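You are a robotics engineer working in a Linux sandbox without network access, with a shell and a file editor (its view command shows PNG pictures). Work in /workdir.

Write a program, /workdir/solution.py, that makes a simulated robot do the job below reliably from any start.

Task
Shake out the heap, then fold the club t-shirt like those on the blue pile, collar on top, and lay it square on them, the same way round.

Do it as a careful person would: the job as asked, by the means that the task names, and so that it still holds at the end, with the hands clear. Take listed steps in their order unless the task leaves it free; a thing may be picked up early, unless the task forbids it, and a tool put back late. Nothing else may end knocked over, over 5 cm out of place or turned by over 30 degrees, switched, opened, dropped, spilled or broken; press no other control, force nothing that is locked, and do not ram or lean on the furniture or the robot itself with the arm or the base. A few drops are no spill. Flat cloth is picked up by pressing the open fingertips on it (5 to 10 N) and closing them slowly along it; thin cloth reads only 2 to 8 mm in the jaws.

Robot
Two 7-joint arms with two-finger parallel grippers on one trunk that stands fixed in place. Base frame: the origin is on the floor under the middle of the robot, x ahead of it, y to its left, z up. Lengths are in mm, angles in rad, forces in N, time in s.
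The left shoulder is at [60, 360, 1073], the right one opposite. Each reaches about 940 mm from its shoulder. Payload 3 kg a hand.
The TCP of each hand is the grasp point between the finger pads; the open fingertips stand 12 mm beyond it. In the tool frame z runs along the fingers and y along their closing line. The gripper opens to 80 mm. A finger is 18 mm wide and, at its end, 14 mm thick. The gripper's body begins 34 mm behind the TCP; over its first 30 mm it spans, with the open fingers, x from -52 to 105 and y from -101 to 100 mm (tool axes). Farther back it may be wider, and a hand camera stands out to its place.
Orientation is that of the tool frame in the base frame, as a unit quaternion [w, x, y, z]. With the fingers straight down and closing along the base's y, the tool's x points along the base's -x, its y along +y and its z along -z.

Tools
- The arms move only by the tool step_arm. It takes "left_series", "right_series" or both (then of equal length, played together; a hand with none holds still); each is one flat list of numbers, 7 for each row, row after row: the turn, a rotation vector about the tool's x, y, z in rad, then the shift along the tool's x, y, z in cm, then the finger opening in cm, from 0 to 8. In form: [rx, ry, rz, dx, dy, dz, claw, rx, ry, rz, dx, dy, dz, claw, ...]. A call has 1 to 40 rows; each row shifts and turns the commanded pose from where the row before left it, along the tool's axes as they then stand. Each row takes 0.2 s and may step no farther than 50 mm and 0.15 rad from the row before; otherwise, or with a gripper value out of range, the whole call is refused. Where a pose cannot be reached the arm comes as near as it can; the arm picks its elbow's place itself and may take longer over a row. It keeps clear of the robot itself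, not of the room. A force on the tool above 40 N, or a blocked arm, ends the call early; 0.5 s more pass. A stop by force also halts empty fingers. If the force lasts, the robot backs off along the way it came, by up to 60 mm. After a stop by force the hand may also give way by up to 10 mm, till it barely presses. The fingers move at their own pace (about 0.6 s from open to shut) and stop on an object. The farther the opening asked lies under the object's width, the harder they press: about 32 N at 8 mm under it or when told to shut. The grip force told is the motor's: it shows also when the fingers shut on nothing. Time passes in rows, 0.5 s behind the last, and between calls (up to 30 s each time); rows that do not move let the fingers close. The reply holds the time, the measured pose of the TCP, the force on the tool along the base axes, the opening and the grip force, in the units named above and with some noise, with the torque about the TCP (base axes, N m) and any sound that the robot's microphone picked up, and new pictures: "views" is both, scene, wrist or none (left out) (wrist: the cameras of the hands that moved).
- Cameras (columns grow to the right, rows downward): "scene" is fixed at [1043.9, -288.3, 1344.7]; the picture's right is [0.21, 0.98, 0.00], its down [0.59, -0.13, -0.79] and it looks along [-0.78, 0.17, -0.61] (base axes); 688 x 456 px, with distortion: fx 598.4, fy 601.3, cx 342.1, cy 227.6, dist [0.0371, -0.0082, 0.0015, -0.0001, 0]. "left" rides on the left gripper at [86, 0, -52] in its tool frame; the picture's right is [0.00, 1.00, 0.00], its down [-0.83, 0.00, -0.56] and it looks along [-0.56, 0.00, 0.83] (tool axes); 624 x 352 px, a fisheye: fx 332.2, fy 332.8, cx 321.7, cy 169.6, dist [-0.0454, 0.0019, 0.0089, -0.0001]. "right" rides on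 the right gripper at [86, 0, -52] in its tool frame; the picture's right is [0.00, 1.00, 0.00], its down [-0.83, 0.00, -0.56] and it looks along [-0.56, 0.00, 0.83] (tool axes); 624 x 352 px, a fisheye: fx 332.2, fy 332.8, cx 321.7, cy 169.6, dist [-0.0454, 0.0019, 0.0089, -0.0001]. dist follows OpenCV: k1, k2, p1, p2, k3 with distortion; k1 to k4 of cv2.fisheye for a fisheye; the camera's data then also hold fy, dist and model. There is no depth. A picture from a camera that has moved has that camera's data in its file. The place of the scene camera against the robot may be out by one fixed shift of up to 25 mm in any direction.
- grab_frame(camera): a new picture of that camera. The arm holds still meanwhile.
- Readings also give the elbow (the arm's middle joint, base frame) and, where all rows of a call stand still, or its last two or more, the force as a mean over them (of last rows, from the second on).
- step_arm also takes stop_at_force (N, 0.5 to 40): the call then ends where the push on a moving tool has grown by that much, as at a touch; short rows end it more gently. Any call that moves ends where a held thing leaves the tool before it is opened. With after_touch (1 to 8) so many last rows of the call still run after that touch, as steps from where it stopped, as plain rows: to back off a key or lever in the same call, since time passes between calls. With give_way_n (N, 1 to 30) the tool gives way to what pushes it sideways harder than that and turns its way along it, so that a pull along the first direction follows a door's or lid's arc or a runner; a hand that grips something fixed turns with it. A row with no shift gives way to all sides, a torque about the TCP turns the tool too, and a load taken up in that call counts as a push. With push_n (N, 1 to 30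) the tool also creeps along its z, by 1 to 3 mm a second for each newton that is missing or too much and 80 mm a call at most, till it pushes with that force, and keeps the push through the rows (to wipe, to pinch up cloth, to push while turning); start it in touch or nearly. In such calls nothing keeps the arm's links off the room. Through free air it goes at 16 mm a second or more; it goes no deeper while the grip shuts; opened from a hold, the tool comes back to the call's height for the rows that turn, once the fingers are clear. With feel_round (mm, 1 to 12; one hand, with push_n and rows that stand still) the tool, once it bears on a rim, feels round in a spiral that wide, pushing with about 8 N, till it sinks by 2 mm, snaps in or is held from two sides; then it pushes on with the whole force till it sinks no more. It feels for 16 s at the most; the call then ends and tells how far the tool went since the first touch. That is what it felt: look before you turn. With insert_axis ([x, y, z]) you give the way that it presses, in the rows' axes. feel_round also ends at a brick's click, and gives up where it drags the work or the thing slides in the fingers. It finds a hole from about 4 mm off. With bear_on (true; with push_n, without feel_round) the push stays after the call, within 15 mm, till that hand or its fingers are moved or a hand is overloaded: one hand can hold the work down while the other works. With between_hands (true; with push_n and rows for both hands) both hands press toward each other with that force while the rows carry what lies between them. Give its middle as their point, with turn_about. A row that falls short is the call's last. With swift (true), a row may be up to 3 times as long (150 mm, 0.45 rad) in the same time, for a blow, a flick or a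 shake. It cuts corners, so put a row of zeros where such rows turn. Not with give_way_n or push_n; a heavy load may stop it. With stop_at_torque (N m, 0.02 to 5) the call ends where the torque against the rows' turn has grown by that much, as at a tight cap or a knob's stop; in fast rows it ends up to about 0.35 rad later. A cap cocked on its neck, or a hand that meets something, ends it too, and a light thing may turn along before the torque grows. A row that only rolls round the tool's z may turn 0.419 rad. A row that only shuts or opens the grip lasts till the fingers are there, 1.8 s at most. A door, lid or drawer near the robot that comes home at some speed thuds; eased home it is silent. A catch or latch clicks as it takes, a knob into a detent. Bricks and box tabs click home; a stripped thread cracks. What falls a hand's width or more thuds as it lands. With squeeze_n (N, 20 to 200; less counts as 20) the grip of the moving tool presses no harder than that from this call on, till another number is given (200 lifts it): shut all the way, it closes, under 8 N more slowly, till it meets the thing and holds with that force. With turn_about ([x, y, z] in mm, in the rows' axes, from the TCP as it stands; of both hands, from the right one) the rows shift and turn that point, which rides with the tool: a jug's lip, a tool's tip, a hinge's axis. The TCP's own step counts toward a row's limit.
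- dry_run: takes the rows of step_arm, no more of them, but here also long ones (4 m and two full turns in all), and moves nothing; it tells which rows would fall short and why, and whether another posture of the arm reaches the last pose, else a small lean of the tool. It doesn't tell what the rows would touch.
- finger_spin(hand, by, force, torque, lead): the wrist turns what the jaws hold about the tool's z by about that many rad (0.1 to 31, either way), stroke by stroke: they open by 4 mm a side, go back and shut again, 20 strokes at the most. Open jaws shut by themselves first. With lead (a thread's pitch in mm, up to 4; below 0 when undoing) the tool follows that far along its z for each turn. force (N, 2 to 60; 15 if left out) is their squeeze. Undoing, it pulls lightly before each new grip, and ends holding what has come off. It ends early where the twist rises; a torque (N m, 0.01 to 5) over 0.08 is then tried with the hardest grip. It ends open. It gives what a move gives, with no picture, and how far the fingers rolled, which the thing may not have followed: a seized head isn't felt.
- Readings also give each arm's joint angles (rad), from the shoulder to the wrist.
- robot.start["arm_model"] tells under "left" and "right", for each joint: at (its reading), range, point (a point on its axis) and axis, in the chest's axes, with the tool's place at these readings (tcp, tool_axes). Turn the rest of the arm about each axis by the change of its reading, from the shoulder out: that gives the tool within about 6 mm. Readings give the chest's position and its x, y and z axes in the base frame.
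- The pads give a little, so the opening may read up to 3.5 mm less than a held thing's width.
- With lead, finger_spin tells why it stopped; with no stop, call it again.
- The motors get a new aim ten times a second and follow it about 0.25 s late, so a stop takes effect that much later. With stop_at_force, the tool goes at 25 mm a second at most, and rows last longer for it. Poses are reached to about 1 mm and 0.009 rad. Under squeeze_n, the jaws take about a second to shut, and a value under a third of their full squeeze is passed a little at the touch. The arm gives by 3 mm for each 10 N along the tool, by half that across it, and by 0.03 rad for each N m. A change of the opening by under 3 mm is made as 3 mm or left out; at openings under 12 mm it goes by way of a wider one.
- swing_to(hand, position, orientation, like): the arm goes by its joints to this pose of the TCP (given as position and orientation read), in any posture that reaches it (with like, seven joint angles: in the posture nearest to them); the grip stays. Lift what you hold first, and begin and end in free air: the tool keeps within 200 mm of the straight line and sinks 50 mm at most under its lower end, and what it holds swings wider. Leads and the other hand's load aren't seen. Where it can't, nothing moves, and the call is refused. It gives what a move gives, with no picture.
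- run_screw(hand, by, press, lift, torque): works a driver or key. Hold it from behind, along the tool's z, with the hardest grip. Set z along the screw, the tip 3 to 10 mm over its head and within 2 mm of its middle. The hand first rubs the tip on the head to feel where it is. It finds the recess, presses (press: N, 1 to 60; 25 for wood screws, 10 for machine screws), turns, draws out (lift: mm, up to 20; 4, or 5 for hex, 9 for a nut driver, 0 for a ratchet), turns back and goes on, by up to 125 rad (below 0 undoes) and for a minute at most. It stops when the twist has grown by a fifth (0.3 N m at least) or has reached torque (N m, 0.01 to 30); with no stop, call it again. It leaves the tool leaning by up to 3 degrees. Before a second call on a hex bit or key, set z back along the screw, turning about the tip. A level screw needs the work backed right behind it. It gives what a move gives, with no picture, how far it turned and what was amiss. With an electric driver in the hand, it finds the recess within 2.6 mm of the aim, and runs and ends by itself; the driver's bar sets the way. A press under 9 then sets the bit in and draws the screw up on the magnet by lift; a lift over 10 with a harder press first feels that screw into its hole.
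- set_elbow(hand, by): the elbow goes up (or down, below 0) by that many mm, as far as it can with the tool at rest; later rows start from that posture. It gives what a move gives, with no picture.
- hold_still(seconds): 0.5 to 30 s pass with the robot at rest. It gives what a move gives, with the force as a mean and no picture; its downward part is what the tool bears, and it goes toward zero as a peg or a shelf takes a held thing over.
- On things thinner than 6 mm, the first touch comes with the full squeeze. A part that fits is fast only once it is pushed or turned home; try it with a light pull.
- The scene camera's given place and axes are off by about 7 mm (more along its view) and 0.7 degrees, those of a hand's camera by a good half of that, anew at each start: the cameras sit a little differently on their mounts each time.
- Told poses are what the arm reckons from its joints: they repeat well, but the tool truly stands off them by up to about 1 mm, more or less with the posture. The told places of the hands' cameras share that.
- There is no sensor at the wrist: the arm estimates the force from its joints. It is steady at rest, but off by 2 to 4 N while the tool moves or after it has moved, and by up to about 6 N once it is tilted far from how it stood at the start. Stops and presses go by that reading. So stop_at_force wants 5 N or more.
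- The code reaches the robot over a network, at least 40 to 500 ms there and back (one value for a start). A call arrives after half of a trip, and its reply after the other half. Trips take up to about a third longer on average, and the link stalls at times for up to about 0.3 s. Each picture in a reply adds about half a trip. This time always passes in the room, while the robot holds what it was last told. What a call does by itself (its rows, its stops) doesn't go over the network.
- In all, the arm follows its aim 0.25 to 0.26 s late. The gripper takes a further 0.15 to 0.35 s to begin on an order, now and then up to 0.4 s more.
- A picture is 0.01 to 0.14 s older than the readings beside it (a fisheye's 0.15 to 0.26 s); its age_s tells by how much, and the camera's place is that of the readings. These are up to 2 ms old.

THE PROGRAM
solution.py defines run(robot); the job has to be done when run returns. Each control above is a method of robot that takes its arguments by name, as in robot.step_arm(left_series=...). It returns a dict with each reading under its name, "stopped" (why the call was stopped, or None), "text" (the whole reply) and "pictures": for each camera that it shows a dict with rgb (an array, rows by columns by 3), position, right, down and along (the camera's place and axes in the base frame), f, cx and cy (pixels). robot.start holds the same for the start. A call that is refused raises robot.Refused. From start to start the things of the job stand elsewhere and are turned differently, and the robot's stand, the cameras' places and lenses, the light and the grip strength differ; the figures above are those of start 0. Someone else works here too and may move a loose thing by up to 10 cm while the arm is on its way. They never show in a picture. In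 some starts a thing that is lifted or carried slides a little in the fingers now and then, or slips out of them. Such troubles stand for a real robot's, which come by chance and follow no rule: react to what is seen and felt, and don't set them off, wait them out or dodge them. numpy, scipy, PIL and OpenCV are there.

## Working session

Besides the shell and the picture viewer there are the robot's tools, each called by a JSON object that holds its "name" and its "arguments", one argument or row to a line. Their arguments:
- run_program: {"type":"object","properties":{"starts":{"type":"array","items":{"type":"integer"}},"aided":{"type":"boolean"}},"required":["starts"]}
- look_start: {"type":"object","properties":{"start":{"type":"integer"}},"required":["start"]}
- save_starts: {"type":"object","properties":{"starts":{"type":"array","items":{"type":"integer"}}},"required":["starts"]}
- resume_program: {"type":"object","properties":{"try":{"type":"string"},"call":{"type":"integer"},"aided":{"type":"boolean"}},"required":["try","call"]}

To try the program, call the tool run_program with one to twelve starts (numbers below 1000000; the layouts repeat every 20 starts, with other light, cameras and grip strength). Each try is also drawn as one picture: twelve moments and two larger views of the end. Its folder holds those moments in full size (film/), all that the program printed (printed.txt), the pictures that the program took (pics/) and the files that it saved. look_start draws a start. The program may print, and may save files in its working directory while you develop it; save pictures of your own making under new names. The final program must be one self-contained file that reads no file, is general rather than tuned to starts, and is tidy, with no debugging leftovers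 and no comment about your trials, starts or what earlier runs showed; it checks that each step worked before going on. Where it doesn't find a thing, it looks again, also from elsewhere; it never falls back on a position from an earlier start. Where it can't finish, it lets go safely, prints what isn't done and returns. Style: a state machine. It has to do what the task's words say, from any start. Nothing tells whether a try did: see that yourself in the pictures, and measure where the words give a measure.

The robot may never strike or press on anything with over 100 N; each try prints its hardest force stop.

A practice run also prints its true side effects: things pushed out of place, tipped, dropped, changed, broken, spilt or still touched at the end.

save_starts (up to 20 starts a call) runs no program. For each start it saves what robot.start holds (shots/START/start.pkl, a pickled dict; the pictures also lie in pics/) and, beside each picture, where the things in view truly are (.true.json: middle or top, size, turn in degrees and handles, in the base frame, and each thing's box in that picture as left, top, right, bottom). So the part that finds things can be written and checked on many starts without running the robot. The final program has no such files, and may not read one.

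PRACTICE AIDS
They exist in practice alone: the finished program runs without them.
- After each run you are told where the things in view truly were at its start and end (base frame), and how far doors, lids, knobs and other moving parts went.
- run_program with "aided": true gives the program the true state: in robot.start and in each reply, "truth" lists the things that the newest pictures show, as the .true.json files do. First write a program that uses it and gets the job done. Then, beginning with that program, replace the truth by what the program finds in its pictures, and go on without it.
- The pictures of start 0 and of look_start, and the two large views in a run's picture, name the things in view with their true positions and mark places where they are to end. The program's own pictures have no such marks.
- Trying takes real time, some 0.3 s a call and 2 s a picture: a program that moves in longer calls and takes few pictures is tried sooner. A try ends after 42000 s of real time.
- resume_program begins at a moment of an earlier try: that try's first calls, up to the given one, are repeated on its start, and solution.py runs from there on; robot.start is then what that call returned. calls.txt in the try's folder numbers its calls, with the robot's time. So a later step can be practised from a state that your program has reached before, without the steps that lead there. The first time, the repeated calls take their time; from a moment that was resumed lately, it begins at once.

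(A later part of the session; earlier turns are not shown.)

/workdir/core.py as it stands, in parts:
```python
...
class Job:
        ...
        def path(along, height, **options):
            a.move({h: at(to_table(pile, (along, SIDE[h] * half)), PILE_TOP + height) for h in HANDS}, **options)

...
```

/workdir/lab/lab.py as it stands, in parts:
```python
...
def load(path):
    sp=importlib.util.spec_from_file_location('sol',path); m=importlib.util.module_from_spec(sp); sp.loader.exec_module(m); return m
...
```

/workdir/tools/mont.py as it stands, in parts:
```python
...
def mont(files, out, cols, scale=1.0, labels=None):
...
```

View /workdir/runs/006_start18/film.png

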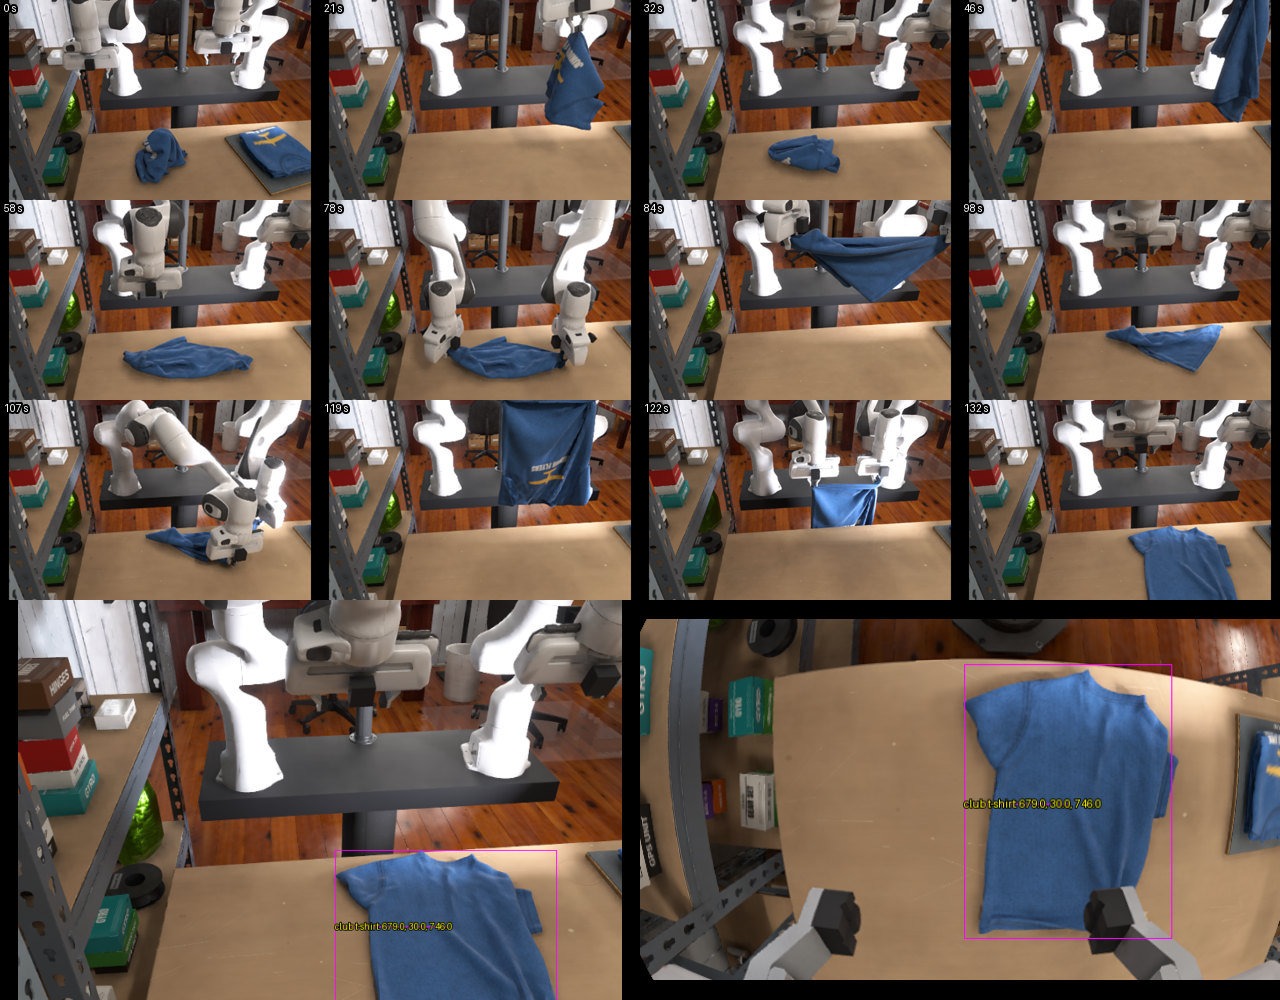

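```bash
cd /workdir; ls view; cat tools/tops.py; cat tools/geo.py; cat runs/006_start11/printed.txt | grep -v own | head -50
```

```text
a.png
all_left.png
all_right.png
all_scene.png
b.png
e12.png
e18.png
e1_12.png
e1_18.png
e2_12.png
e2_18.png
o.png
import sys,glob; sys.path.insert(0,'/workdir/tools')
from geo import *; from mont import mont
def tops(run,s=2.0,x0=380,x1=960,y0=-420,y1=420,z=743):
    out=[]
    for f in sorted(glob.glob(run+'/pics/*_left.png' if 'fruns' not in run else run+'/*_left.png')):
        g=f.replace('_left','_right')
        try: L,R=load(f),load(g)
        except Exception: continue
        if not(L['position'][2]>1150 and L['along'][2]<-.95 and R['along'][2]<-.95 and R['position'][2]>1150 and abs(L['position'][1]+R['position'][1])<30): continue
        a,b=(ortho(c,z,x0,x1,y0,y1,s) for c in(L,R)); k=a.shape[1]//2
        out.append((f.split('/')[-1][:3],a,b,grid(np.concatenate([a[:,:k],b[:,k:]],1),x1,y1,s)))
    return out
if __name__=='__main__':
    T=[(r[-7:]+' '+t[0],t[3]) for r in sys.argv[1:] for t in tops(r)]
    mont([t[1] for t in T],'/workdir/view/a.png',4,1,[t[0] for t in T])
import numpy as np, cv2, json, pickle
def project(cam, P):
    P=np.asarray(P,float); d=P-np.asarray(cam['position'])
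    x=d@np.asarray(cam['right']); y=d@np.asarray(cam['down']); z=d@np.asarray(cam['along'])
    k=cam['dist']
    if cam['model']=='fisheye':
        r=np.hypot(x,y)+1e-9; th=np.arctan2(r,z); t2=th*th
        s=th*(1+t2*(k[0]+t2*(k[1]+t2*(k[2]+t2*k[3]))))/r
        u,v=x*s,y*s; ok=th<1.25
    else:
        zz=np.maximum(z,1e-3); a,b=x/zz,y/zz; r2=a*a+b*b; g=1+r2*(k[0]+r2*(k[1]+r2*k[4]))
        u=a*g+2*k[2]*a*b+k[3]*(r2+2*a*a); v=b*g+k[2]*(r2+2*b*b)+2*k[3]*a*b; ok=(z>1)&(r2<1.2)
    U=np.where(ok,cam['f']*u+cam['cx'],-1e4); V=np.where(ok,cam['fy']*v+cam['cy'],-1e4)
    return np.stack([U,V],-1)
def ortho(cam,z=740,x0=250,x1=1150,y0=-700,y1=800,s=2.0):
    # picture: up = +x, left = +y
    xs=np.arange(x1,x0,-s); ys=np.arange(y1,y0,-s)
    X,Y=np.meshgrid(xs,ys,indexing='ij')
    uv=project(cam,np.stack([X,Y,np.full_like(X,z)],-1)).astype(np.float32)
    return cv2.remap(np.ascontiguousarray(cam['rgb'][...,::-1]),uv[...,0],uv[...,1],cv2.INTER_LINEAR)
def grid(im,x1=1150,y1=800,s=2.0,step=100):
    im=im.copy()
    for x in range(0,1500,step):
        r=int((x1-x)/s)
        if 0<=r<im.shape[0]:
            cv2.putText(im,str(x),(0,r),0,0.35,(255,255,255),1)
            for y in range(-1000,1000,step):
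                c=int((y1-y)/s); cv2.drawMarker(im,(c,r),(255,255,255),0,5,1)
    for y in range(-1000,1000,step):
        c=int((y1-y)/s); cv2.putText(im,str(y),(c-12,10),0,0.35,(255,255,255),1)
    return im
def load(png):
    cam=json.load(open(png[:-4]+'.json')); cam['rgb']=cv2.imread(png)[...,::-1].copy(); return cam
pushed n33 t7.4 r18 l[657,382,950] e0/0.00 F[-1,0,0] g80.1 
over n12 t10.8 r29 l[560,329,1150] e1/0.00 F[-1,0,0] g80.1 r[639,-200,919] e1/0.01 F[0,0,-1] g50.1 
[]
lifted n20 t21.9 r225 l[470,450,1100] e0/0.00 F[0,2,-1] g80.1 r[640,60,1251] e1/0.01 F[1,0,0] g3.3 
shake n9 t24.9 r272 r[640,60,1252] e3/0.00 F[-1,0,0] g3.3 
laid1 n33 t32.5 r412 l[624,165,1186] e0/0.00 F[-2,0,0] g80.1 r[625,-165,1186] e1/0.01 F[0,-1,0] g79.5 
press n14 t36.8 r440 l[470,450,1100] e0/0.00 F[0,0,0] g80.1 r[547,-83,756] e4/0.00 F[-2,-1,5] g43.5 
shut n9 t45.8 r643 r[546,-83,782] e1/0.01 F[1,-1,0] g4.8 
lifted n22 t51.3 r760 r[621,100,1401] e2/0.01 F[0,-1,1] g4.8 
shake n9 t54.4 r821 r[621,100,1400] e1/0.00 F[0,0,0] g4.8 
laid2 n44 t65.3 r997 l[625,165,1186] e1/0.00 F[-2,0,0] g80.1 r[625,-166,1185] e1/0.00 F[-1,0,-1] g80.1 
press n16 t69.9 r1034 l[664,58,757] e5/0.01 F[-3,1,9] g43.8 r[589,-333,756] e4/0.01 F[-2,-2,8] g43.5 
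shut n9 t74.8 r1168 l[664,59,783] e1/0.01 F[0,0,-1] g7.5 r[588,-333,782] e1/0.00 F[0,0,-1] g3.3 
lift n10 t78.1 r1257 l[600,185,1200] e1/0.00 F[0,-1,-1] g7.5 r[601,-185,1201] e1/0.00 F[0,0,-2] g3.3 
taut n8 t81.2 r1340 l[600,226,1200] e114/0.00 F[0,-4,-1] g7.5 r[600,-226,1200] e114/0.01 F[0,4,0] g3.3 in row 3 (left hand): the force on the tool changed by as much as was as
held {'left': 1, 'right': 3} w 436.29999999999995
out n3 t83.3 r1391 l[699,219,1202] e2/0.01 F[-1,-1,0] g7.5 r[701,-219,1201] e1/0.00 F[-1,0,1] g3.3 
shake n9 t86.5 r1474 l[700,220,1201] e2/0.01 F[0,-1,1] g7.5 r[699,-219,1201] e2/0.00 F[-1,2,-1] g3.3 
laid3 n41 t96.7 r1662 l[625,166,1186] e1/0.00 F[-1,1,-1] g80.1 r[625,-166,1185] e1/0.00 F[0,1,-2] g77.7 
press n12 t100.5 r1688 l[728,85,755] e3/0.01 F[0,1,5] g44.1 r[465,-207,756] e4/0.01 F[-2,0,5] g43.8 
shut n9 t109.7 r1890 l[728,85,783] e1/0.01 F[0,1,-2] g3.6 r[464,-207,783] e3/0.00 F[0,0,-1] g3.6 
lift n12 t114.3 r1987 l[601,180,1301] e1/0.01 F[-2,0,0] g3.6 r[601,-183,1300] e3/0.01 F[0,1,0] g3.3 
taut n9 t116.7 r2039 l[601,205,1300] e135/0.01 F[0,-2,0] g3.6 r[601,-208,1300] e133/0.00 F[-1,3,0] g3.6 in row 2 (left hand): the force on the tool changed by as much as was as
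held {'left': 0, 'right': 3} w 396.2
out n3 t119.7 r2097 l[699,199,1301] e2/0.01 F[-1,-1,-1] g3.6 r[700,-197,1300] e1/0.00 F[0,0,-1] g3.3 
shake n9 t123.7 r2176 l[700,200,1300] e2/0.01 F[0,0,0] g3.6 r[700,-198,1300] e0/0.00 F[0,1,-1] g3.3 
laid4 n38 t133.1 r2344 l[625,167,1185] e2/0.01 F[0,1,0] g80.1 r[625,-164,1186] e1/0.00 F[0,0,-1] g80.1 
press n12 t136.9 r2371 l[710,220,755] e4/0.01 F[0,0,3] g44.1 r[475,-171,756] e4/0.01 F[-2,0,7] g43.8 
shut n9 t146.8 r2615 l[709,220,782] e4/0.01 F[-1,0,0] g3.6 r[475,-171,783] e2/0.01 F[-1,1,-1] g6.0 
lift n12 t150.7 r2713 l[599,215,1300] e3/0.01 F[1,0,0] g3.6 r[600,-211,1300] e1/0.01 F[1,1,-1] g6.0 
taut n7 t154.3 r2805 l[600,272,1300] e69/0.01 F[0,-4,0] g3.6 r[599,-269,1301] e71/0.00 F[0,4,-1] g6.0 in row 4 (right hand): the force on the tool changed by as much as was a
held {'left': 1, 'right': 3} w 524.3
out n3 t156.5 r2856 l[700,262,1300] e1/0.01 F[0,-2,-1] g3.6 r[700,-263,1300] e1/0.00 F[-1,2,-1] g6.0 
shake n9 t159.7 r2931 l[698,262,1300] e2/0.00 F[-1,-2,2] g3.6 r[700,-262,1300] e1/0.00 F[-2,1,1] g6.0 
laid5 n37 t168.1 r3119 l[624,165,1188] e3/0.01 F[-1,0,0] g79.8 r[624,-166,1188] e3/0.01 F[-1,0,-1] g80.1 
press n12 t172.0 r3140 l[699,10,755] e3/0.00 F[0,0,3] g43.5 r[431,-250,752] e3/0.00 F[-1,1,0] g44.1 
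shut n9 t177.3 r3271 l[699,11,783] e1/0.01 F[0,0,0] g3.9 r[430,-251,782] e2/0.00 F[0,0,-2] g4.2 
```

```bash
cd /workdir; cut -c1-330 runs/008_start0/printed.txt | head -50; sed -n 1,70p solution.py; cat runs/006_start18/calls.txt | cut -c1-150 | head -45
```

```text
648 1160.1977014541626
"""Shakes out a t-shirt, folds it like those on the pile and lays it on them.

The pile's board is slid aside to free the table. The shirt is hung from its lowest corners
and laid out until it lies face down; both sides are folded in; the strip is lifted by its
shoulders and doubled onto the pile; the board is slid back. Lengths in mm, angles in degrees.
"""
import cv2
import numpy as np
from scipy.ndimage import map_coordinates
from scipy.optimize import least_squares
from scipy.spatial.transform import Rotation

HANDS = ('left', 'right')
SIDE = {'left': 1, 'right': -1}
SHOULDER = {h: np.array([60., 360. * SIDE[h], 1073.]) for h in HANDS}
DOWN = np.diag([-1., 1., -1.])          # fingers straight down, closing along y
CAMERA = np.array([86., 0., -52.])      # a hand's camera in its tool frame
CAMERA_TILT = 34
WRIST_REACH = 680

TABLE, BOARD_TOP, PILE_TOP = 740., 755., 796.
TABLE_NEAR, TABLE_RIGHT, TABLE_LEFT = 430., -520., 730.
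BOARD_SIZE, FOLDED_SIZE = (300., 260.), (244., 215.)
FOLD = FOLDED_SIZE[1] / 2               # from the shirt's middle line to a side fold
HEM_FOLD = FOLD - 10                    # the hem end is folded narrower, to lie hidden
NEAR_FOLD_X = 465.

# Half of the shirt's outline: (from the hem towards the collar, from the middle line).
HEM, ARMPIT, CUFF, SLEEVE, SEAM, NECK, NAPE = (np.array(p, float) for p in (
    (0, 180), (282, 180), (248, 207), (350, 268), (422, 152), (465, 54), (447, 0)))
OPEN_HALF = np.array([HEM, ARMPIT, CUFF, SLEEVE, SEAM, NECK, NAPE])
FOLDED_HALF = np.array([(0, HEM_FOLD), (232, FOLD), (442, FOLD), NECK, NAPE])

CELL = 2.
GX, GY = np.meshgrid(np.arange(300, 1100, CELL), np.arange(-620, 820, CELL), indexing='ij')
GRID = np.stack([GX, GY], -1)
ON_TABLE = (GX > TABLE_NEAR - 25) & (GY > TABLE_RIGHT) & (GY < TABLE_LEFT)


class Lost(Exception):
    """The cloth is not, or no longer, in a hand that should hold it."""


class Stuck(Exception):
    """The job cannot go on."""


# ---------------------------------------------------------------- geometry

def V(*values):
    return np.array(values, float)


def norm(v):
    return np.linalg.norm(v, axis=-1)


def unit(v):
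    return np.asarray(v, float) / (norm(v) + 1e-9)


def at(p, z):
    return V(p[0], p[1], z)


def heading(v):
    return np.degrees(np.arctan2(v[1], v[0]))


def towards(angle):
1 6.7 s step_arm
2 10.0 s step_arm
3 21.5 s step_arm
4 24.6 s step_arm
5 32.3 s step_arm
6 36.3 s step_arm
7 40.4 s step_arm
8 45.7 s step_arm
9 48.6 s step_arm
10 57.6 s step_arm
11 59.3 s step_arm
12 63.6 s step_arm
13 77.5 s step_arm
14 80.8 s step_arm
15 83.6 s step_arm
16 85.9 s step_arm
17 89.1 s step_arm
18 97.7 s step_arm
19 101.7 s step_arm
20 106.9 s step_arm
21 110.7 s step_arm
22 112.8 s step_arm
23 116.1 s step_arm
24 118.9 s step_arm
25 122.2 s step_arm
26 127.1 s step_arm
27 131.8 s step_arm
```

View /workdir/start0/pics/000_left.png

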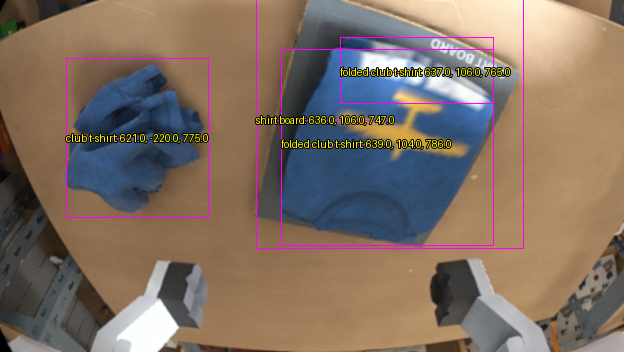

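```bash
cd /workdir; ls runs/008_start0 runs/007_start0; cut -c1-400 runs/007_start0/printed.txt | head -24; tail -45 solution.py | cut -c1-220; cat lab/dry.py
```

```text
runs/007_start0:
calls.txt
film
film.png
pics
printed.txt
solution.py

runs/008_start0:
calls.txt
dry.json
film
film.png
pics
printed.txt
solution.py
up +0.7 l e1/0.00 el[100,351,1397] q[0.3,-0.1,-0.0,2.6,-0.0,0.6,0.3] r e1/0.00 el[267,-280,1313] q[0.3,0.5,0.2,1.8,-0.1,0.9,0.6] 
turn +0.8 l e1/0.00 el[63,363,1400] q[0.3,-0.2,-0.0,2.8,-0.0,0.6,0.3] r e1/0.00 el[270,-283,1311] q[0.3,0.5,0.2,1.8,-0.1,0.9,0.6] 
left y210 +1.0 l e10/0.00 el[99,346,1397] q[0.3,-0.1,0.0,2.6,0.0,0.6,0.3] r e68/0.16 el[307,-149,1107] q[0.7,1.2,0.2,0.5,-0.2,1.6,0.7] 
    right hand out of reach, approached as far as the arm can: row 5 (row 5: the arm is stretched; short by 24.0 mm and 0.035 rad)
  dry down left hand would fall short: row 1 (row 1: the arm would meet the other arm; short by 100.0 mm and 0.0 rad; another posture of the arm reaches the last pose) right hand would fall short: row 1 (row 1: the arm would meet the other arm; short by 155.0 mm and 0.14 rad; no clear posture reaches the last pose from here; it does with t
left y0 +0.8 l e171/0.00 el[111,334,1394] q[0.4,-0.1,0.1,2.6,0.0,0.6,0.4] r e85/0.11 el[293,-194,1230] q[0.6,0.8,0.1,1.2,-0.1,1.3,0.7] 
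    left hand out of reach, approached as far as the arm can: row 2 (row 2: the arm would meet the other arm; short by 37.0 mm and 0.0 rad)
  dry down left hand would fall short: row 1 (row 1: the arm would meet the other arm; short by 212.0 mm and 0.0 rad; another posture of the arm reaches the last pose)
left y-110 +0.8 l e158/0.13 el[148,299,1381] q[0.5,0.1,0.2,2.4,0.1,0.6,0.6] r e97/0.16 el[271,-257,1300] q[0.4,0.5,0.1,1.7,0.0,0.9,0.5] 
    left hand out of reach, approached as far as the arm can: row 3 (row 3: the arm would meet the other arm; short by 18.0 mm and 0.017 rad)
  dry down left hand would fall short: row 1 (row 1: the arm would meet the other arm; short by 172.0 mm and 0.087 rad; another posture of the arm reaches the last pose)
  dry vert left hand would fall short: row 1 (row 1: the arm would meet the other arm; short by 215.0 mm and 0.105 rad; another posture of the arm reaches the last pose)
left y-210 +2.0 l e3/0.01 el[224,208,1311] q[0.6,0.5,0.3,1.9,0.3,0.4,0.7] r e2/0.01 el[240,-350,1345] q[-0.1,0.3,0.2,2.0,0.5,0.8,-0.2] 
  dry down every row is in reach
  dry vert left hand would fall short: row 1 (row 1: the arm would meet the other arm; short by 35.0 mm and 0.087 rad; another posture of the arm reaches the last pose) right hand would fall short: row 1 (row 1: the arm would meet the other arm; short by 35.0 mm and 0.087 rad; no clear posture reaches the last pose from here; it does with 
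out +2.3 l e1/0.01 el[127,319,1390] q[0.1,-0.0,0.4,2.5,0.8,0.5,-0.2] r e0/0.01 el[237,-363,1348] q[-0.1,0.3,0.2,2.1,0.5,0.8,-0.3] 
out +1.7 l e1/0.01 el[170,337,1380] q[0.0,0.1,0.3,2.4,-0.0,0.7,0.3] r e0/0.00 el[170,-333,1379] q[0.1,0.1,0.2,2.3,-0.0,0.7,0.3] 
turn +1.5 r e1/0.00 el[60,-348,1399] q[0.1,-0.2,0.1,2.8,0.1,0.6,0.2] l e2/0.01 el[273,290,1310] q[0.2,0.5,0.3,1.8,-0.2,0.9,0.6] 
right y210 +1.7 r e10/0.00 el[95,-339,1397] q[0.2,-0.1,0.2,2.6,0.0,0.6,0.3] l e69/0.15 el[307,149,1108] q[0.7,1.2,0.2,0.5,-0.2,1.6,0.7] 
    left hand out of reach, approached as far as the arm can: row 5 (row 5: the arm is stretched; short by 23.0 mm and 0.035 rad)
  dry down left hand would fall short: row 1 (row 1: the arm would meet the other arm; short by 156.0 mm and 0.14 rad; no clear posture reaches the last pose from here; it does with the tool turned by [-0.367, -0.367, 0.0] rad about the base axes) right hand would fall short: row 1 (row 1: the arm would meet the other arm; short by 112.0 m
right y0 +2.1 r e137/0.00 el[121,-322,1392] q[0.2,-0.0,0.3,2.5,0.0,0.7,0.5] l e85/0.11 el[325,232,1214] q[0.3,0.9,0.6,1.2,-0.5,1.3,0.9] 
    right hand out of reach, approached as far as the arm can: row 2 (row 2: the arm would meet the other arm; short by 4.0 mm and 0.0 rad)
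  dry down right hand would fall short: row 1 (row 1: the arm would meet the other arm; short by 51.0 mm and 0.0 rad; another posture of the arm reaches the last pose)

    def play(self, views=None, **options):
        """Sends the collected rows; tells whether they all ran."""
        self.level()
        rows = {h: r for h, r in self.rows.items() if r}
        self.rows = {h: [] for h in HANDS}
        count = max(map(len, rows.values()), default=0)
        for i in range(0, count, 40):
            series = {h + '_series': np.ravel(r[i:i + 40]).tolist() for h, r in rows.items()}
            if views and i + 40 >= count:
                series['views'] = views
            self.reply = self.robot.step_arm(**series, **options)
            if self.reply['stopped']:
                break
        for h in rows:
            p, R = self.measured(h)
            astray = norm(p - self.pose[h][0]) > 10 or norm(rotvec(R.T @ self.pose[h][1])) > 0.07
            if astray or self.reply['stopped']:
                self.pose[h] = p, R
                self.yaw[h] = wrap(heading(R[:, 1]) - 90, self.yaw[h] if astray is False else -60)
        return not self.reply['stopped']



import re,json,copy,time,itertools
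def run(robot):
    a=Arms(robot); out=[]; t0=time.time()
    a.gap=dict(left=44.,right=44.)
    for fy in ((0,20,45,-20),(-135,-160,-180)):
        a.move(dict(left=(420,300,960),right=(600,-150,960)),dict(left=0,right=fy[0])); a.play()
        base=(dict(a.pose),dict(a.yaw))
        for y,fyaw,fl,nyaw,nl in itertools.product((-200,-120,0,120,200),fy,(-12,0,18),(-30,0,25),(0,20,38)):
            if y>100 and fl<0 or y>150 and fl<=0 or y<-150 and fyaw in(45,-135) or y>100 and fyaw in(-20,-180): continue
            a.pose,a.yaw=dict(base[0]),dict(base[1]); a.rows={h:[] for h in HANDS}
            T=dict(left=tool(nyaw,nl),right=tool(fyaw,fl if abs(fyaw)<90 else -fl)); Y=dict(left=nyaw,right=fyaw)
            a.move(dict(left=(370,y+40,800),right=(640,y,770)),Y,T,step=60)
            n=len(a.rows['left']); S=list(range(250,139,-10))
            for s in S: a.row('left',V(640-s,y,752),T['left']); a.row('right',V(640,y,752),T['right'])
            if len(a.rows['left'])>40: continue
            try: text=robot.dry_run(**{h+'_series':np.ravel(a.rows[h]).tolist() for h in HANDS})['text']
            except robot.Refused as e: text='refused '+str(e)
            out.append((y,fyaw,fl,nyaw,nl,n,text))
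            if time.time()-t0>1500: break
        a.pose,a.yaw=dict(base[0]),dict(base[1]); a.rows={h:[] for h in HANDS}
    json.dump(out,open('dry.json','w')); print(len(out),time.time()-t0)
import json,re,collections,sys
D=json.load(open(sys.argv[1])); T=collections.defaultdict(dict); why=collections.Counter()
for y,fyaw,fl,nyaw,nl,n,text in D:
    R=[(int(k),w) for k,w in re.findall(r'\(row (\d+): ([^;]*);',text)]
    if not R: s=' 130' if 'every row' in text else '   ?'
    else:
        k,w=min(R); why[w]+=1; s=(f'{250-10*(k-n-2):3d}' if k>n+1 else '---')+('m' if 'other arm' in w else 's' if 'stretched' in w else 'j')
    T[y,fyaw,fl][nyaw,nl]=s
print(why); K=sorted({k for v in T.values() for k in v}); print(' '*16,*[f'{a}/{b}'.rjust(6) for a,b in K])
for k in sorted(T): print(str(k).ljust(16),*[T[k].get(q,'').rjust(6) for q in K])
```

```bash
cd /workdir; python3 lab/dry.py runs/008_start0/dry.json; python3 -c "
import pickle,numpy as np
m=pickle.load(open('shots/0/start.pkl','rb'))['arm_model']['left']; print(m)"
```

```text
Counter({'the arm would meet the other arm': 276, 'joint 7 at its end (1 is at the shoulder)': 162, 'joint 2, 7 at its end (1 is at the shoulder)': 75, 'joint 1, 2 at its end (1 is at the shoulder)': 1})
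                  -30/0 -30/20 -30/38    0/0   0/20   0/38   25/0  25/20  25/38
(-200, -180, -12)   ---j   ---j   ---j   ---j   ---j   ---j   ---j   ---j   ---j
(-200, -180, 0)    ---j   ---j   ---j   ---j   ---j   ---j   ---j   ---j   ---j
(-200, -180, 18)   ---j   ---j   ---j   ---j   ---j   ---j   ---j   ---j   ---j
(-200, -160, -12)   ---j   ---j   ---j   ---j   ---j   ---j   ---j   ---j   ---j
(-200, -160, 0)    ---j   ---j   ---j   ---j   ---j   ---j   ---j   ---j   ---j
(-200, -160, 18)   ---j   ---j   ---j   ---j   ---j   ---j   ---j   ---j   ---j
(-200, -20, -12)   160m    130    130   160m    130    130   160m    130    130
(-200, -20, 0)     210m   150m    130   210m    130    130   210m    130    130
(-200, -20, 18)    ---m   230m   180m   ---m   220m   180m   ---m   230m   170m
(-200, 0, -12)     160m    130    130   160m    130    130   160m    130    130
(-200, 0, 0)       220m   150m    130   220m    130    130   220m    130    130
(-200, 0, 18)      ---m   230m   180m   ---m   230m   180m   ---m   230m   180m
(-200, 20, -12)    170m    130    130   170m    130    130   170m    130    130
(-200, 20, 0)      220m   160m    130   220m    130    130   220m    130    130
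(-200, 20, 18)     ---m   230m   170m   ---m   220m   170m   ---m   220m   160m
(-120, -180, -12)   ---j   ---j   ---j   ---j   ---j   ---j   ---j   ---j   ---j
(-120, -180, 0)    ---j   ---j   ---j   ---j   ---j   ---j   ---j   ---j   ---j
(-120, -180, 18)   ---j   ---j   ---j   ---j   ---j   ---j   ---j   ---j   ---j
(-120, -160, -12)   ---j   ---j   ---j   ---j   ---j   ---j   ---j   ---j   ---j
(-120, -160, 0)    ---j   ---j   ---j   ---j   ---j   ---j   ---j   ---j   ---j
(-120, -160, 18)   ---j   ---j   ---j   ---j   ---j   ---j   ---j   ---j   ---j
(-120, -135, -12)   ---j   ---m   ---m   ---j   ---m   ---m   ---j   ---m   ---m
(-120, -135, 0)    ---m   ---m    130   ---m   ---m   ---m   ---m   ---m   ---m
(-120, -135, 18)   ---m   ---m    130   ---m    130   ---j   ---m    130    130
(-120, -20, -12)   180m    130    130   180m    130    130   180m    130    130
(-120, -20, 0)     230m   160m    130   230m    130    130   230m    130    130
(-120, -20, 18)    ---m   220m   170m   ---m   220m   170m   ---m   220m   170m
(-120, 0, -12)     180m    130    130   180m    130    130   180m    130    130
(-120, 0, 0)       230m   160m    130   230m    130    130   230m    130    130
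(-120, 0, 18)      ---m   220m   180m   ---m   230m   180m   ---m   230m   190m
(-120, 20, -12)    190m    130    130   190m    130    130   190m    130    130
(-120, 20, 0)      230m   160m    130   230m   150m    130   230m    130    130
(-120, 20, 18)     ---m   220m   170m   ---m   220m   170m   ---m   230m   180m
(-120, 45, -12)    210m    130    130   210m    130    130   210m    130    130
(-120, 45, 0)      230m   160m    130   230m   160m    130   230m    130    130
(-120, 45, 18)     ---m   200m    130   ---m   200m   150m   ---m   210m   150m
(0, -180, -12)     ---j   ---j   ---j   ---j   ---j   ---j   ---j   ---j   ---j
(0, -180, 0)       ---j   ---j   ---j   ---j   ---j   ---j   ---j   ---j   ---j
(0, -180, 18)      ---j   ---j   ---j   ---j   ---j   ---j   ---j   ---j   ---j
(0, -160, -12)     ---j   ---j   ---j   ---j   ---j   ---j   ---j   ---j   ---j
(0, -160, 0)       ---j   ---j   ---j   ---j   ---j   ---j   ---j   ---j   ---j
(0, -160, 18)      ---j   ---j   ---j   ---j   ---j   ---j   ---j   ---j   ---j
(0, -135, -12)     ---j   ---j   ---j   ---j   ---j   ---j   ---j   ---j   ---j
(0, -135, 0)       ---j   ---j   ---j   ---j   ---j   ---j   ---j   ---j   ---j
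(0, -135, 18)      ---m   ---m    130   ---m   ---m    130   ---m   ---m   ---m
(0, -20, -12)      190m    130    130   190m    130    130   190m    130    130
(0, -20, 0)        240m   160m    130   240m   160m    130   240m   150m    130
(0, -20, 18)       ---m   210m   160m   ---m   210m   170m   ---m   220m   170m
(0, 0, -12)        190m    130    130   190m    130    130   190m    130    130
(0, 0, 0)          230m   160m    130   230m   160m    130   230m   160m    130
(0, 0, 18)         ---m   210m   150m   ---m   210m   170m   ---m   230m   180m
(0, 20, -12)       200m    130    130   200m    130    130   200m    130    130
(0, 20, 0)         230m   160m    130   230m   160m    130   230m   160m    130
(0, 20, 18)        ---m   200m    130   ---m   210m   160m   ---m   220m   180m
(0, 45, -12)       210m    130    130   210m    130    130   210m    130    130
(0, 45, 0)         230m   150m    130   230m   150m    130   230m   160m    130
(0, 45, 18)        250m   180m    130   250m   200m    130   250m   210m   160m
(120, -160, 0)     ---j   ---j   ---j   ---j   ---j   ---j   ---j   ---j   ---j
(120, -160, 18)    ---j   ---j   ---j   ---j   ---j   ---j   ---j   ---j   ---j
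(120, -135, 0)     ---j   ---j   ---j   ---j   ---j   ---j   ---j   ---j   ---j
(120, -135, 18)    ---j   ---j   ---j   ---j   ---j   ---j   ---j   ---j   ---j
(120, 0, 0)        220m   150m    130   220m   160m    130   220m   170m    130
(120, 0, 18)       ---m   200m   160m   ---m   210m   160m   ---m   220m   180m
(120, 20, 0)       220m   150m    130   220m   150m    130   220m   160m    130
(120, 20, 18)      250m   180m   160m   250m   200m   150m   ---m   210m   180m
(120, 45, 0)       220m   150m    130   220m   150m    130   220m   160m    130
(120, 45, 18)      240m   150m    130   240m   180m    130   240m   200m   160m
(200, -160, 18)    ---j   ---j   ---j   ---j   ---j   ---j   ---j   ---j   ---j
(200, -135, 18)    ---j   ---j   ---j   ---j   ---j   ---j   ---j   ---j   ---j
(200, 0, 18)       ---m   240m   190m   ---m   210m   160m   ---m   220m   180m
(200, 20, 18)      250m   220m   170m   250m   200m   150m   250m   210m   170m
(200, 45, 18)      230m   210m   150m   230m   180m    130   240m   190m   160m
{'at': [0.48991, 0.10838, 0.12776, 2.0382, -0.01658, 0.99571, 0.62622], 'range': [[-2.86234, 2.86234], [-1.72788, 1.72788], [-2.86234, 2.86234], [0.10472, 3.03687], [-2.86234, 2.86234], [-0.57596, 3.12414], [-3.64774, 2.07694]], 'point': [[60.0, 360.0, 0.0], [60.0, 360.0, 0.0], [90.2, 343.9, 314.1], [157.0, 296.4, 305.3], [455.3, 82.4, 165.7], [455.3, 82.4, 165.7], [526.7, 30.8, 58.7]], 'axis': [[0.0, 0.0, -1.0], [0.4706, 0.8823, 0.0], [-0.0955, 0.0509, -0.9941], [0.5785, 0.8156, -0.0138], [-0.6802, 0.4917, 0.5437], [0.5859, 0.8104, 0.0001], [-0.0002, 0.0, 1.0]], 'slides': [False, False, False, False, False, False, False], 'tcp': [526.7, 30.8, -41.3], 'tool_axes': [[-1.0, -0.0002, -0.0002], [-0.0002, 1.0, 0.0], [0.0002, 0.0, -1.0]]}
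```

```bash
cd /workdir; python3 - <<'E'
import sys; sys.path.insert(0,'tools')
from geo import *; from mont import mont
import glob
ims=[];n=[]
for f in ['runs/006_start18/pics/039_left.png','runs/006_start11/pics/003_left.png','runs/006_start18/pics/003_left.png']+sorted(glob.glob('runs/005_start*/pics/*_left.png'))[3::6][:3]:
    c=load(f); ims.append(c['rgb'][...,::-1].copy()); n.append(f[5:]+str(np.round(c['position'])))
mont(ims,'view/a.png',2,1,n)
E
python3 -c "
import json
for s in (0,5,11):
  for c in ('left','scene','right'):
    print(s,c,[(t['name'],t.get('centre')) for t in json.load(open(f'/workdir/shots/{s}/pics/000_{c}.true.json'))['things']])"
```

```text
0 left [('club t-shirt', [621.0, -220.0, 775.0]), ('folded club t-shirt', [639.0, 104.0, 786.0]), ('folded club t-shirt', [637.0, 106.0, 765.0]), ('shirt board', [636.0, 106.0, 747.0]), ('parts box', [458.0, -678.0, 1120.0]), ('parts box', [462.0, -685.0, 1060.0]), ('parts box', [452.0, -683.0, 1012.0]), ('parts box', [461.0, -677.0, 972.0]), ('parts box', [685.0, -681.0, 1050.0])]
0 scene [('club t-shirt', [621.0, -220.0, 775.0]), ('folded club t-shirt', [639.0, 104.0, 786.0]), ('folded club t-shirt', [637.0, 106.0, 765.0]), ('shirt board', [636.0, 106.0, 747.0]), ('parts box', [458.0, -678.0, 1120.0]), ('parts box', [462.0, -685.0, 1060.0]), ('parts box', [452.0, -683.0, 1012.0]), ('parts box', [461.0, -677.0, 972.0]), ('parts box', [685.0, -681.0, 1050.0])]
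0 right [('club t-shirt', [621.0, -220.0, 775.0]), ('folded club t-shirt', [639.0, 104.0, 786.0]), ('folded club t-shirt', [637.0, 106.0, 765.0]), ('shirt board', [636.0, 106.0, 747.0]), ('parts box', [458.0, -678.0, 1120.0]), ('parts box', [462.0, -685.0, 1060.0]), ('parts box', [452.0, -683.0, 1012.0]), ('parts box', [461.0, -677.0, 972.0]), ('parts box', [685.0, -681.0, 1050.0])]
5 left [('club t-shirt', [639.0, -200.0, 775.0]), ('parts box', [452.0, -683.0, 1012.0]), ('parts box', [462.0, -685.0, 1060.0]), ('parts box', [461.0, -677.0, 972.0]), ('folded club t-shirt', [648.0, 165.0, 786.0]), ('folded club t-shirt', [647.0, 167.0, 765.0]), ('parts box', [685.0, -681.0, 1050.0]), ('shirt board', [646.0, 167.0, 747.0]), ('parts box', [689.0, -678.0, 1002.0]), ('parts box', [682.0, -683.0, 967.0])]
5 scene [('club t-shirt', [639.0, -200.0, 775.0]), ('parts box', [452.0, -683.0, 1012.0]), ('parts box', [462.0, -685.0, 1060.0]), ('parts box', [461.0, -677.0, 972.0]), ('folded club t-shirt', [648.0, 165.0, 786.0]), ('folded club t-shirt', [647.0, 167.0, 765.0]), ('parts box', [685.0, -681.0, 1050.0]), ('shirt board', [646.0, 167.0, 747.0]), ('parts box', [689.0, -678.0, 1002.0]), ('parts box', [682.0, -683.0, 967.0])]
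5 right [('club t-shirt', [639.0, -200.0, 775.0]), ('parts box', [452.0, -683.0, 1012.0]), ('parts box', [462.0, -685.0, 1060.0]), ('parts box', [461.0, -677.0, 972.0]), ('folded club t-shirt', [648.0, 165.0, 786.0]), ('folded club t-shirt', [647.0, 167.0, 765.0]), ('parts box', [685.0, -681.0, 1050.0]), ('shirt board', [646.0, 167.0, 747.0]), ('parts box', [689.0, -678.0, 1002.0]), ('parts box', [682.0, -683.0, 967.0])]
11 left [('club t-shirt', [639.0, -200.0, 775.0]), ('parts box', [461.0, -677.0, 972.0]), ('parts box', [452.0, -683.0, 1012.0]), ('parts box', [462.0, -685.0, 1060.0]), ('folded club t-shirt', [656.0, 214.0, 786.0]), ('folded club t-shirt', [654.0, 211.0, 765.0]), ('shirt board', [654.0, 216.0, 747.0]), ('parts box', [689.0, -678.0, 1002.0]), ('parts box', [682.0, -683.0, 967.0])]
11 scene [('club t-shirt', [639.0, -200.0, 775.0]), ('parts box', [461.0, -677.0, 972.0]), ('parts box', [452.0, -683.0, 1012.0]), ('parts box', [462.0, -685.0, 1060.0]), ('folded club t-shirt', [656.0, 214.0, 786.0]), ('folded club t-shirt', [654.0, 211.0, 765.0]), ('shirt board', [654.0, 216.0, 747.0]), ('parts box', [689.0, -678.0, 1002.0]), ('parts box', [682.0, -683.0, 967.0])]
11 right [('club t-shirt', [639.0, -200.0, 775.0]), ('parts box', [461.0, -677.0, 972.0]), ('parts box', [452.0, -683.0, 1012.0]), ('parts box', [462.0, -685.0, 1060.0]), ('folded club t-shirt', [656.0, 214.0, 786.0]), ('folded club t-shirt', [654.0, 211.0, 765.0]), ('shirt board', [654.0, 216.0, 747.0]), ('parts box', [689.0, -678.0, 1002.0]), ('parts box', [682.0, -683.0, 967.0])]
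```

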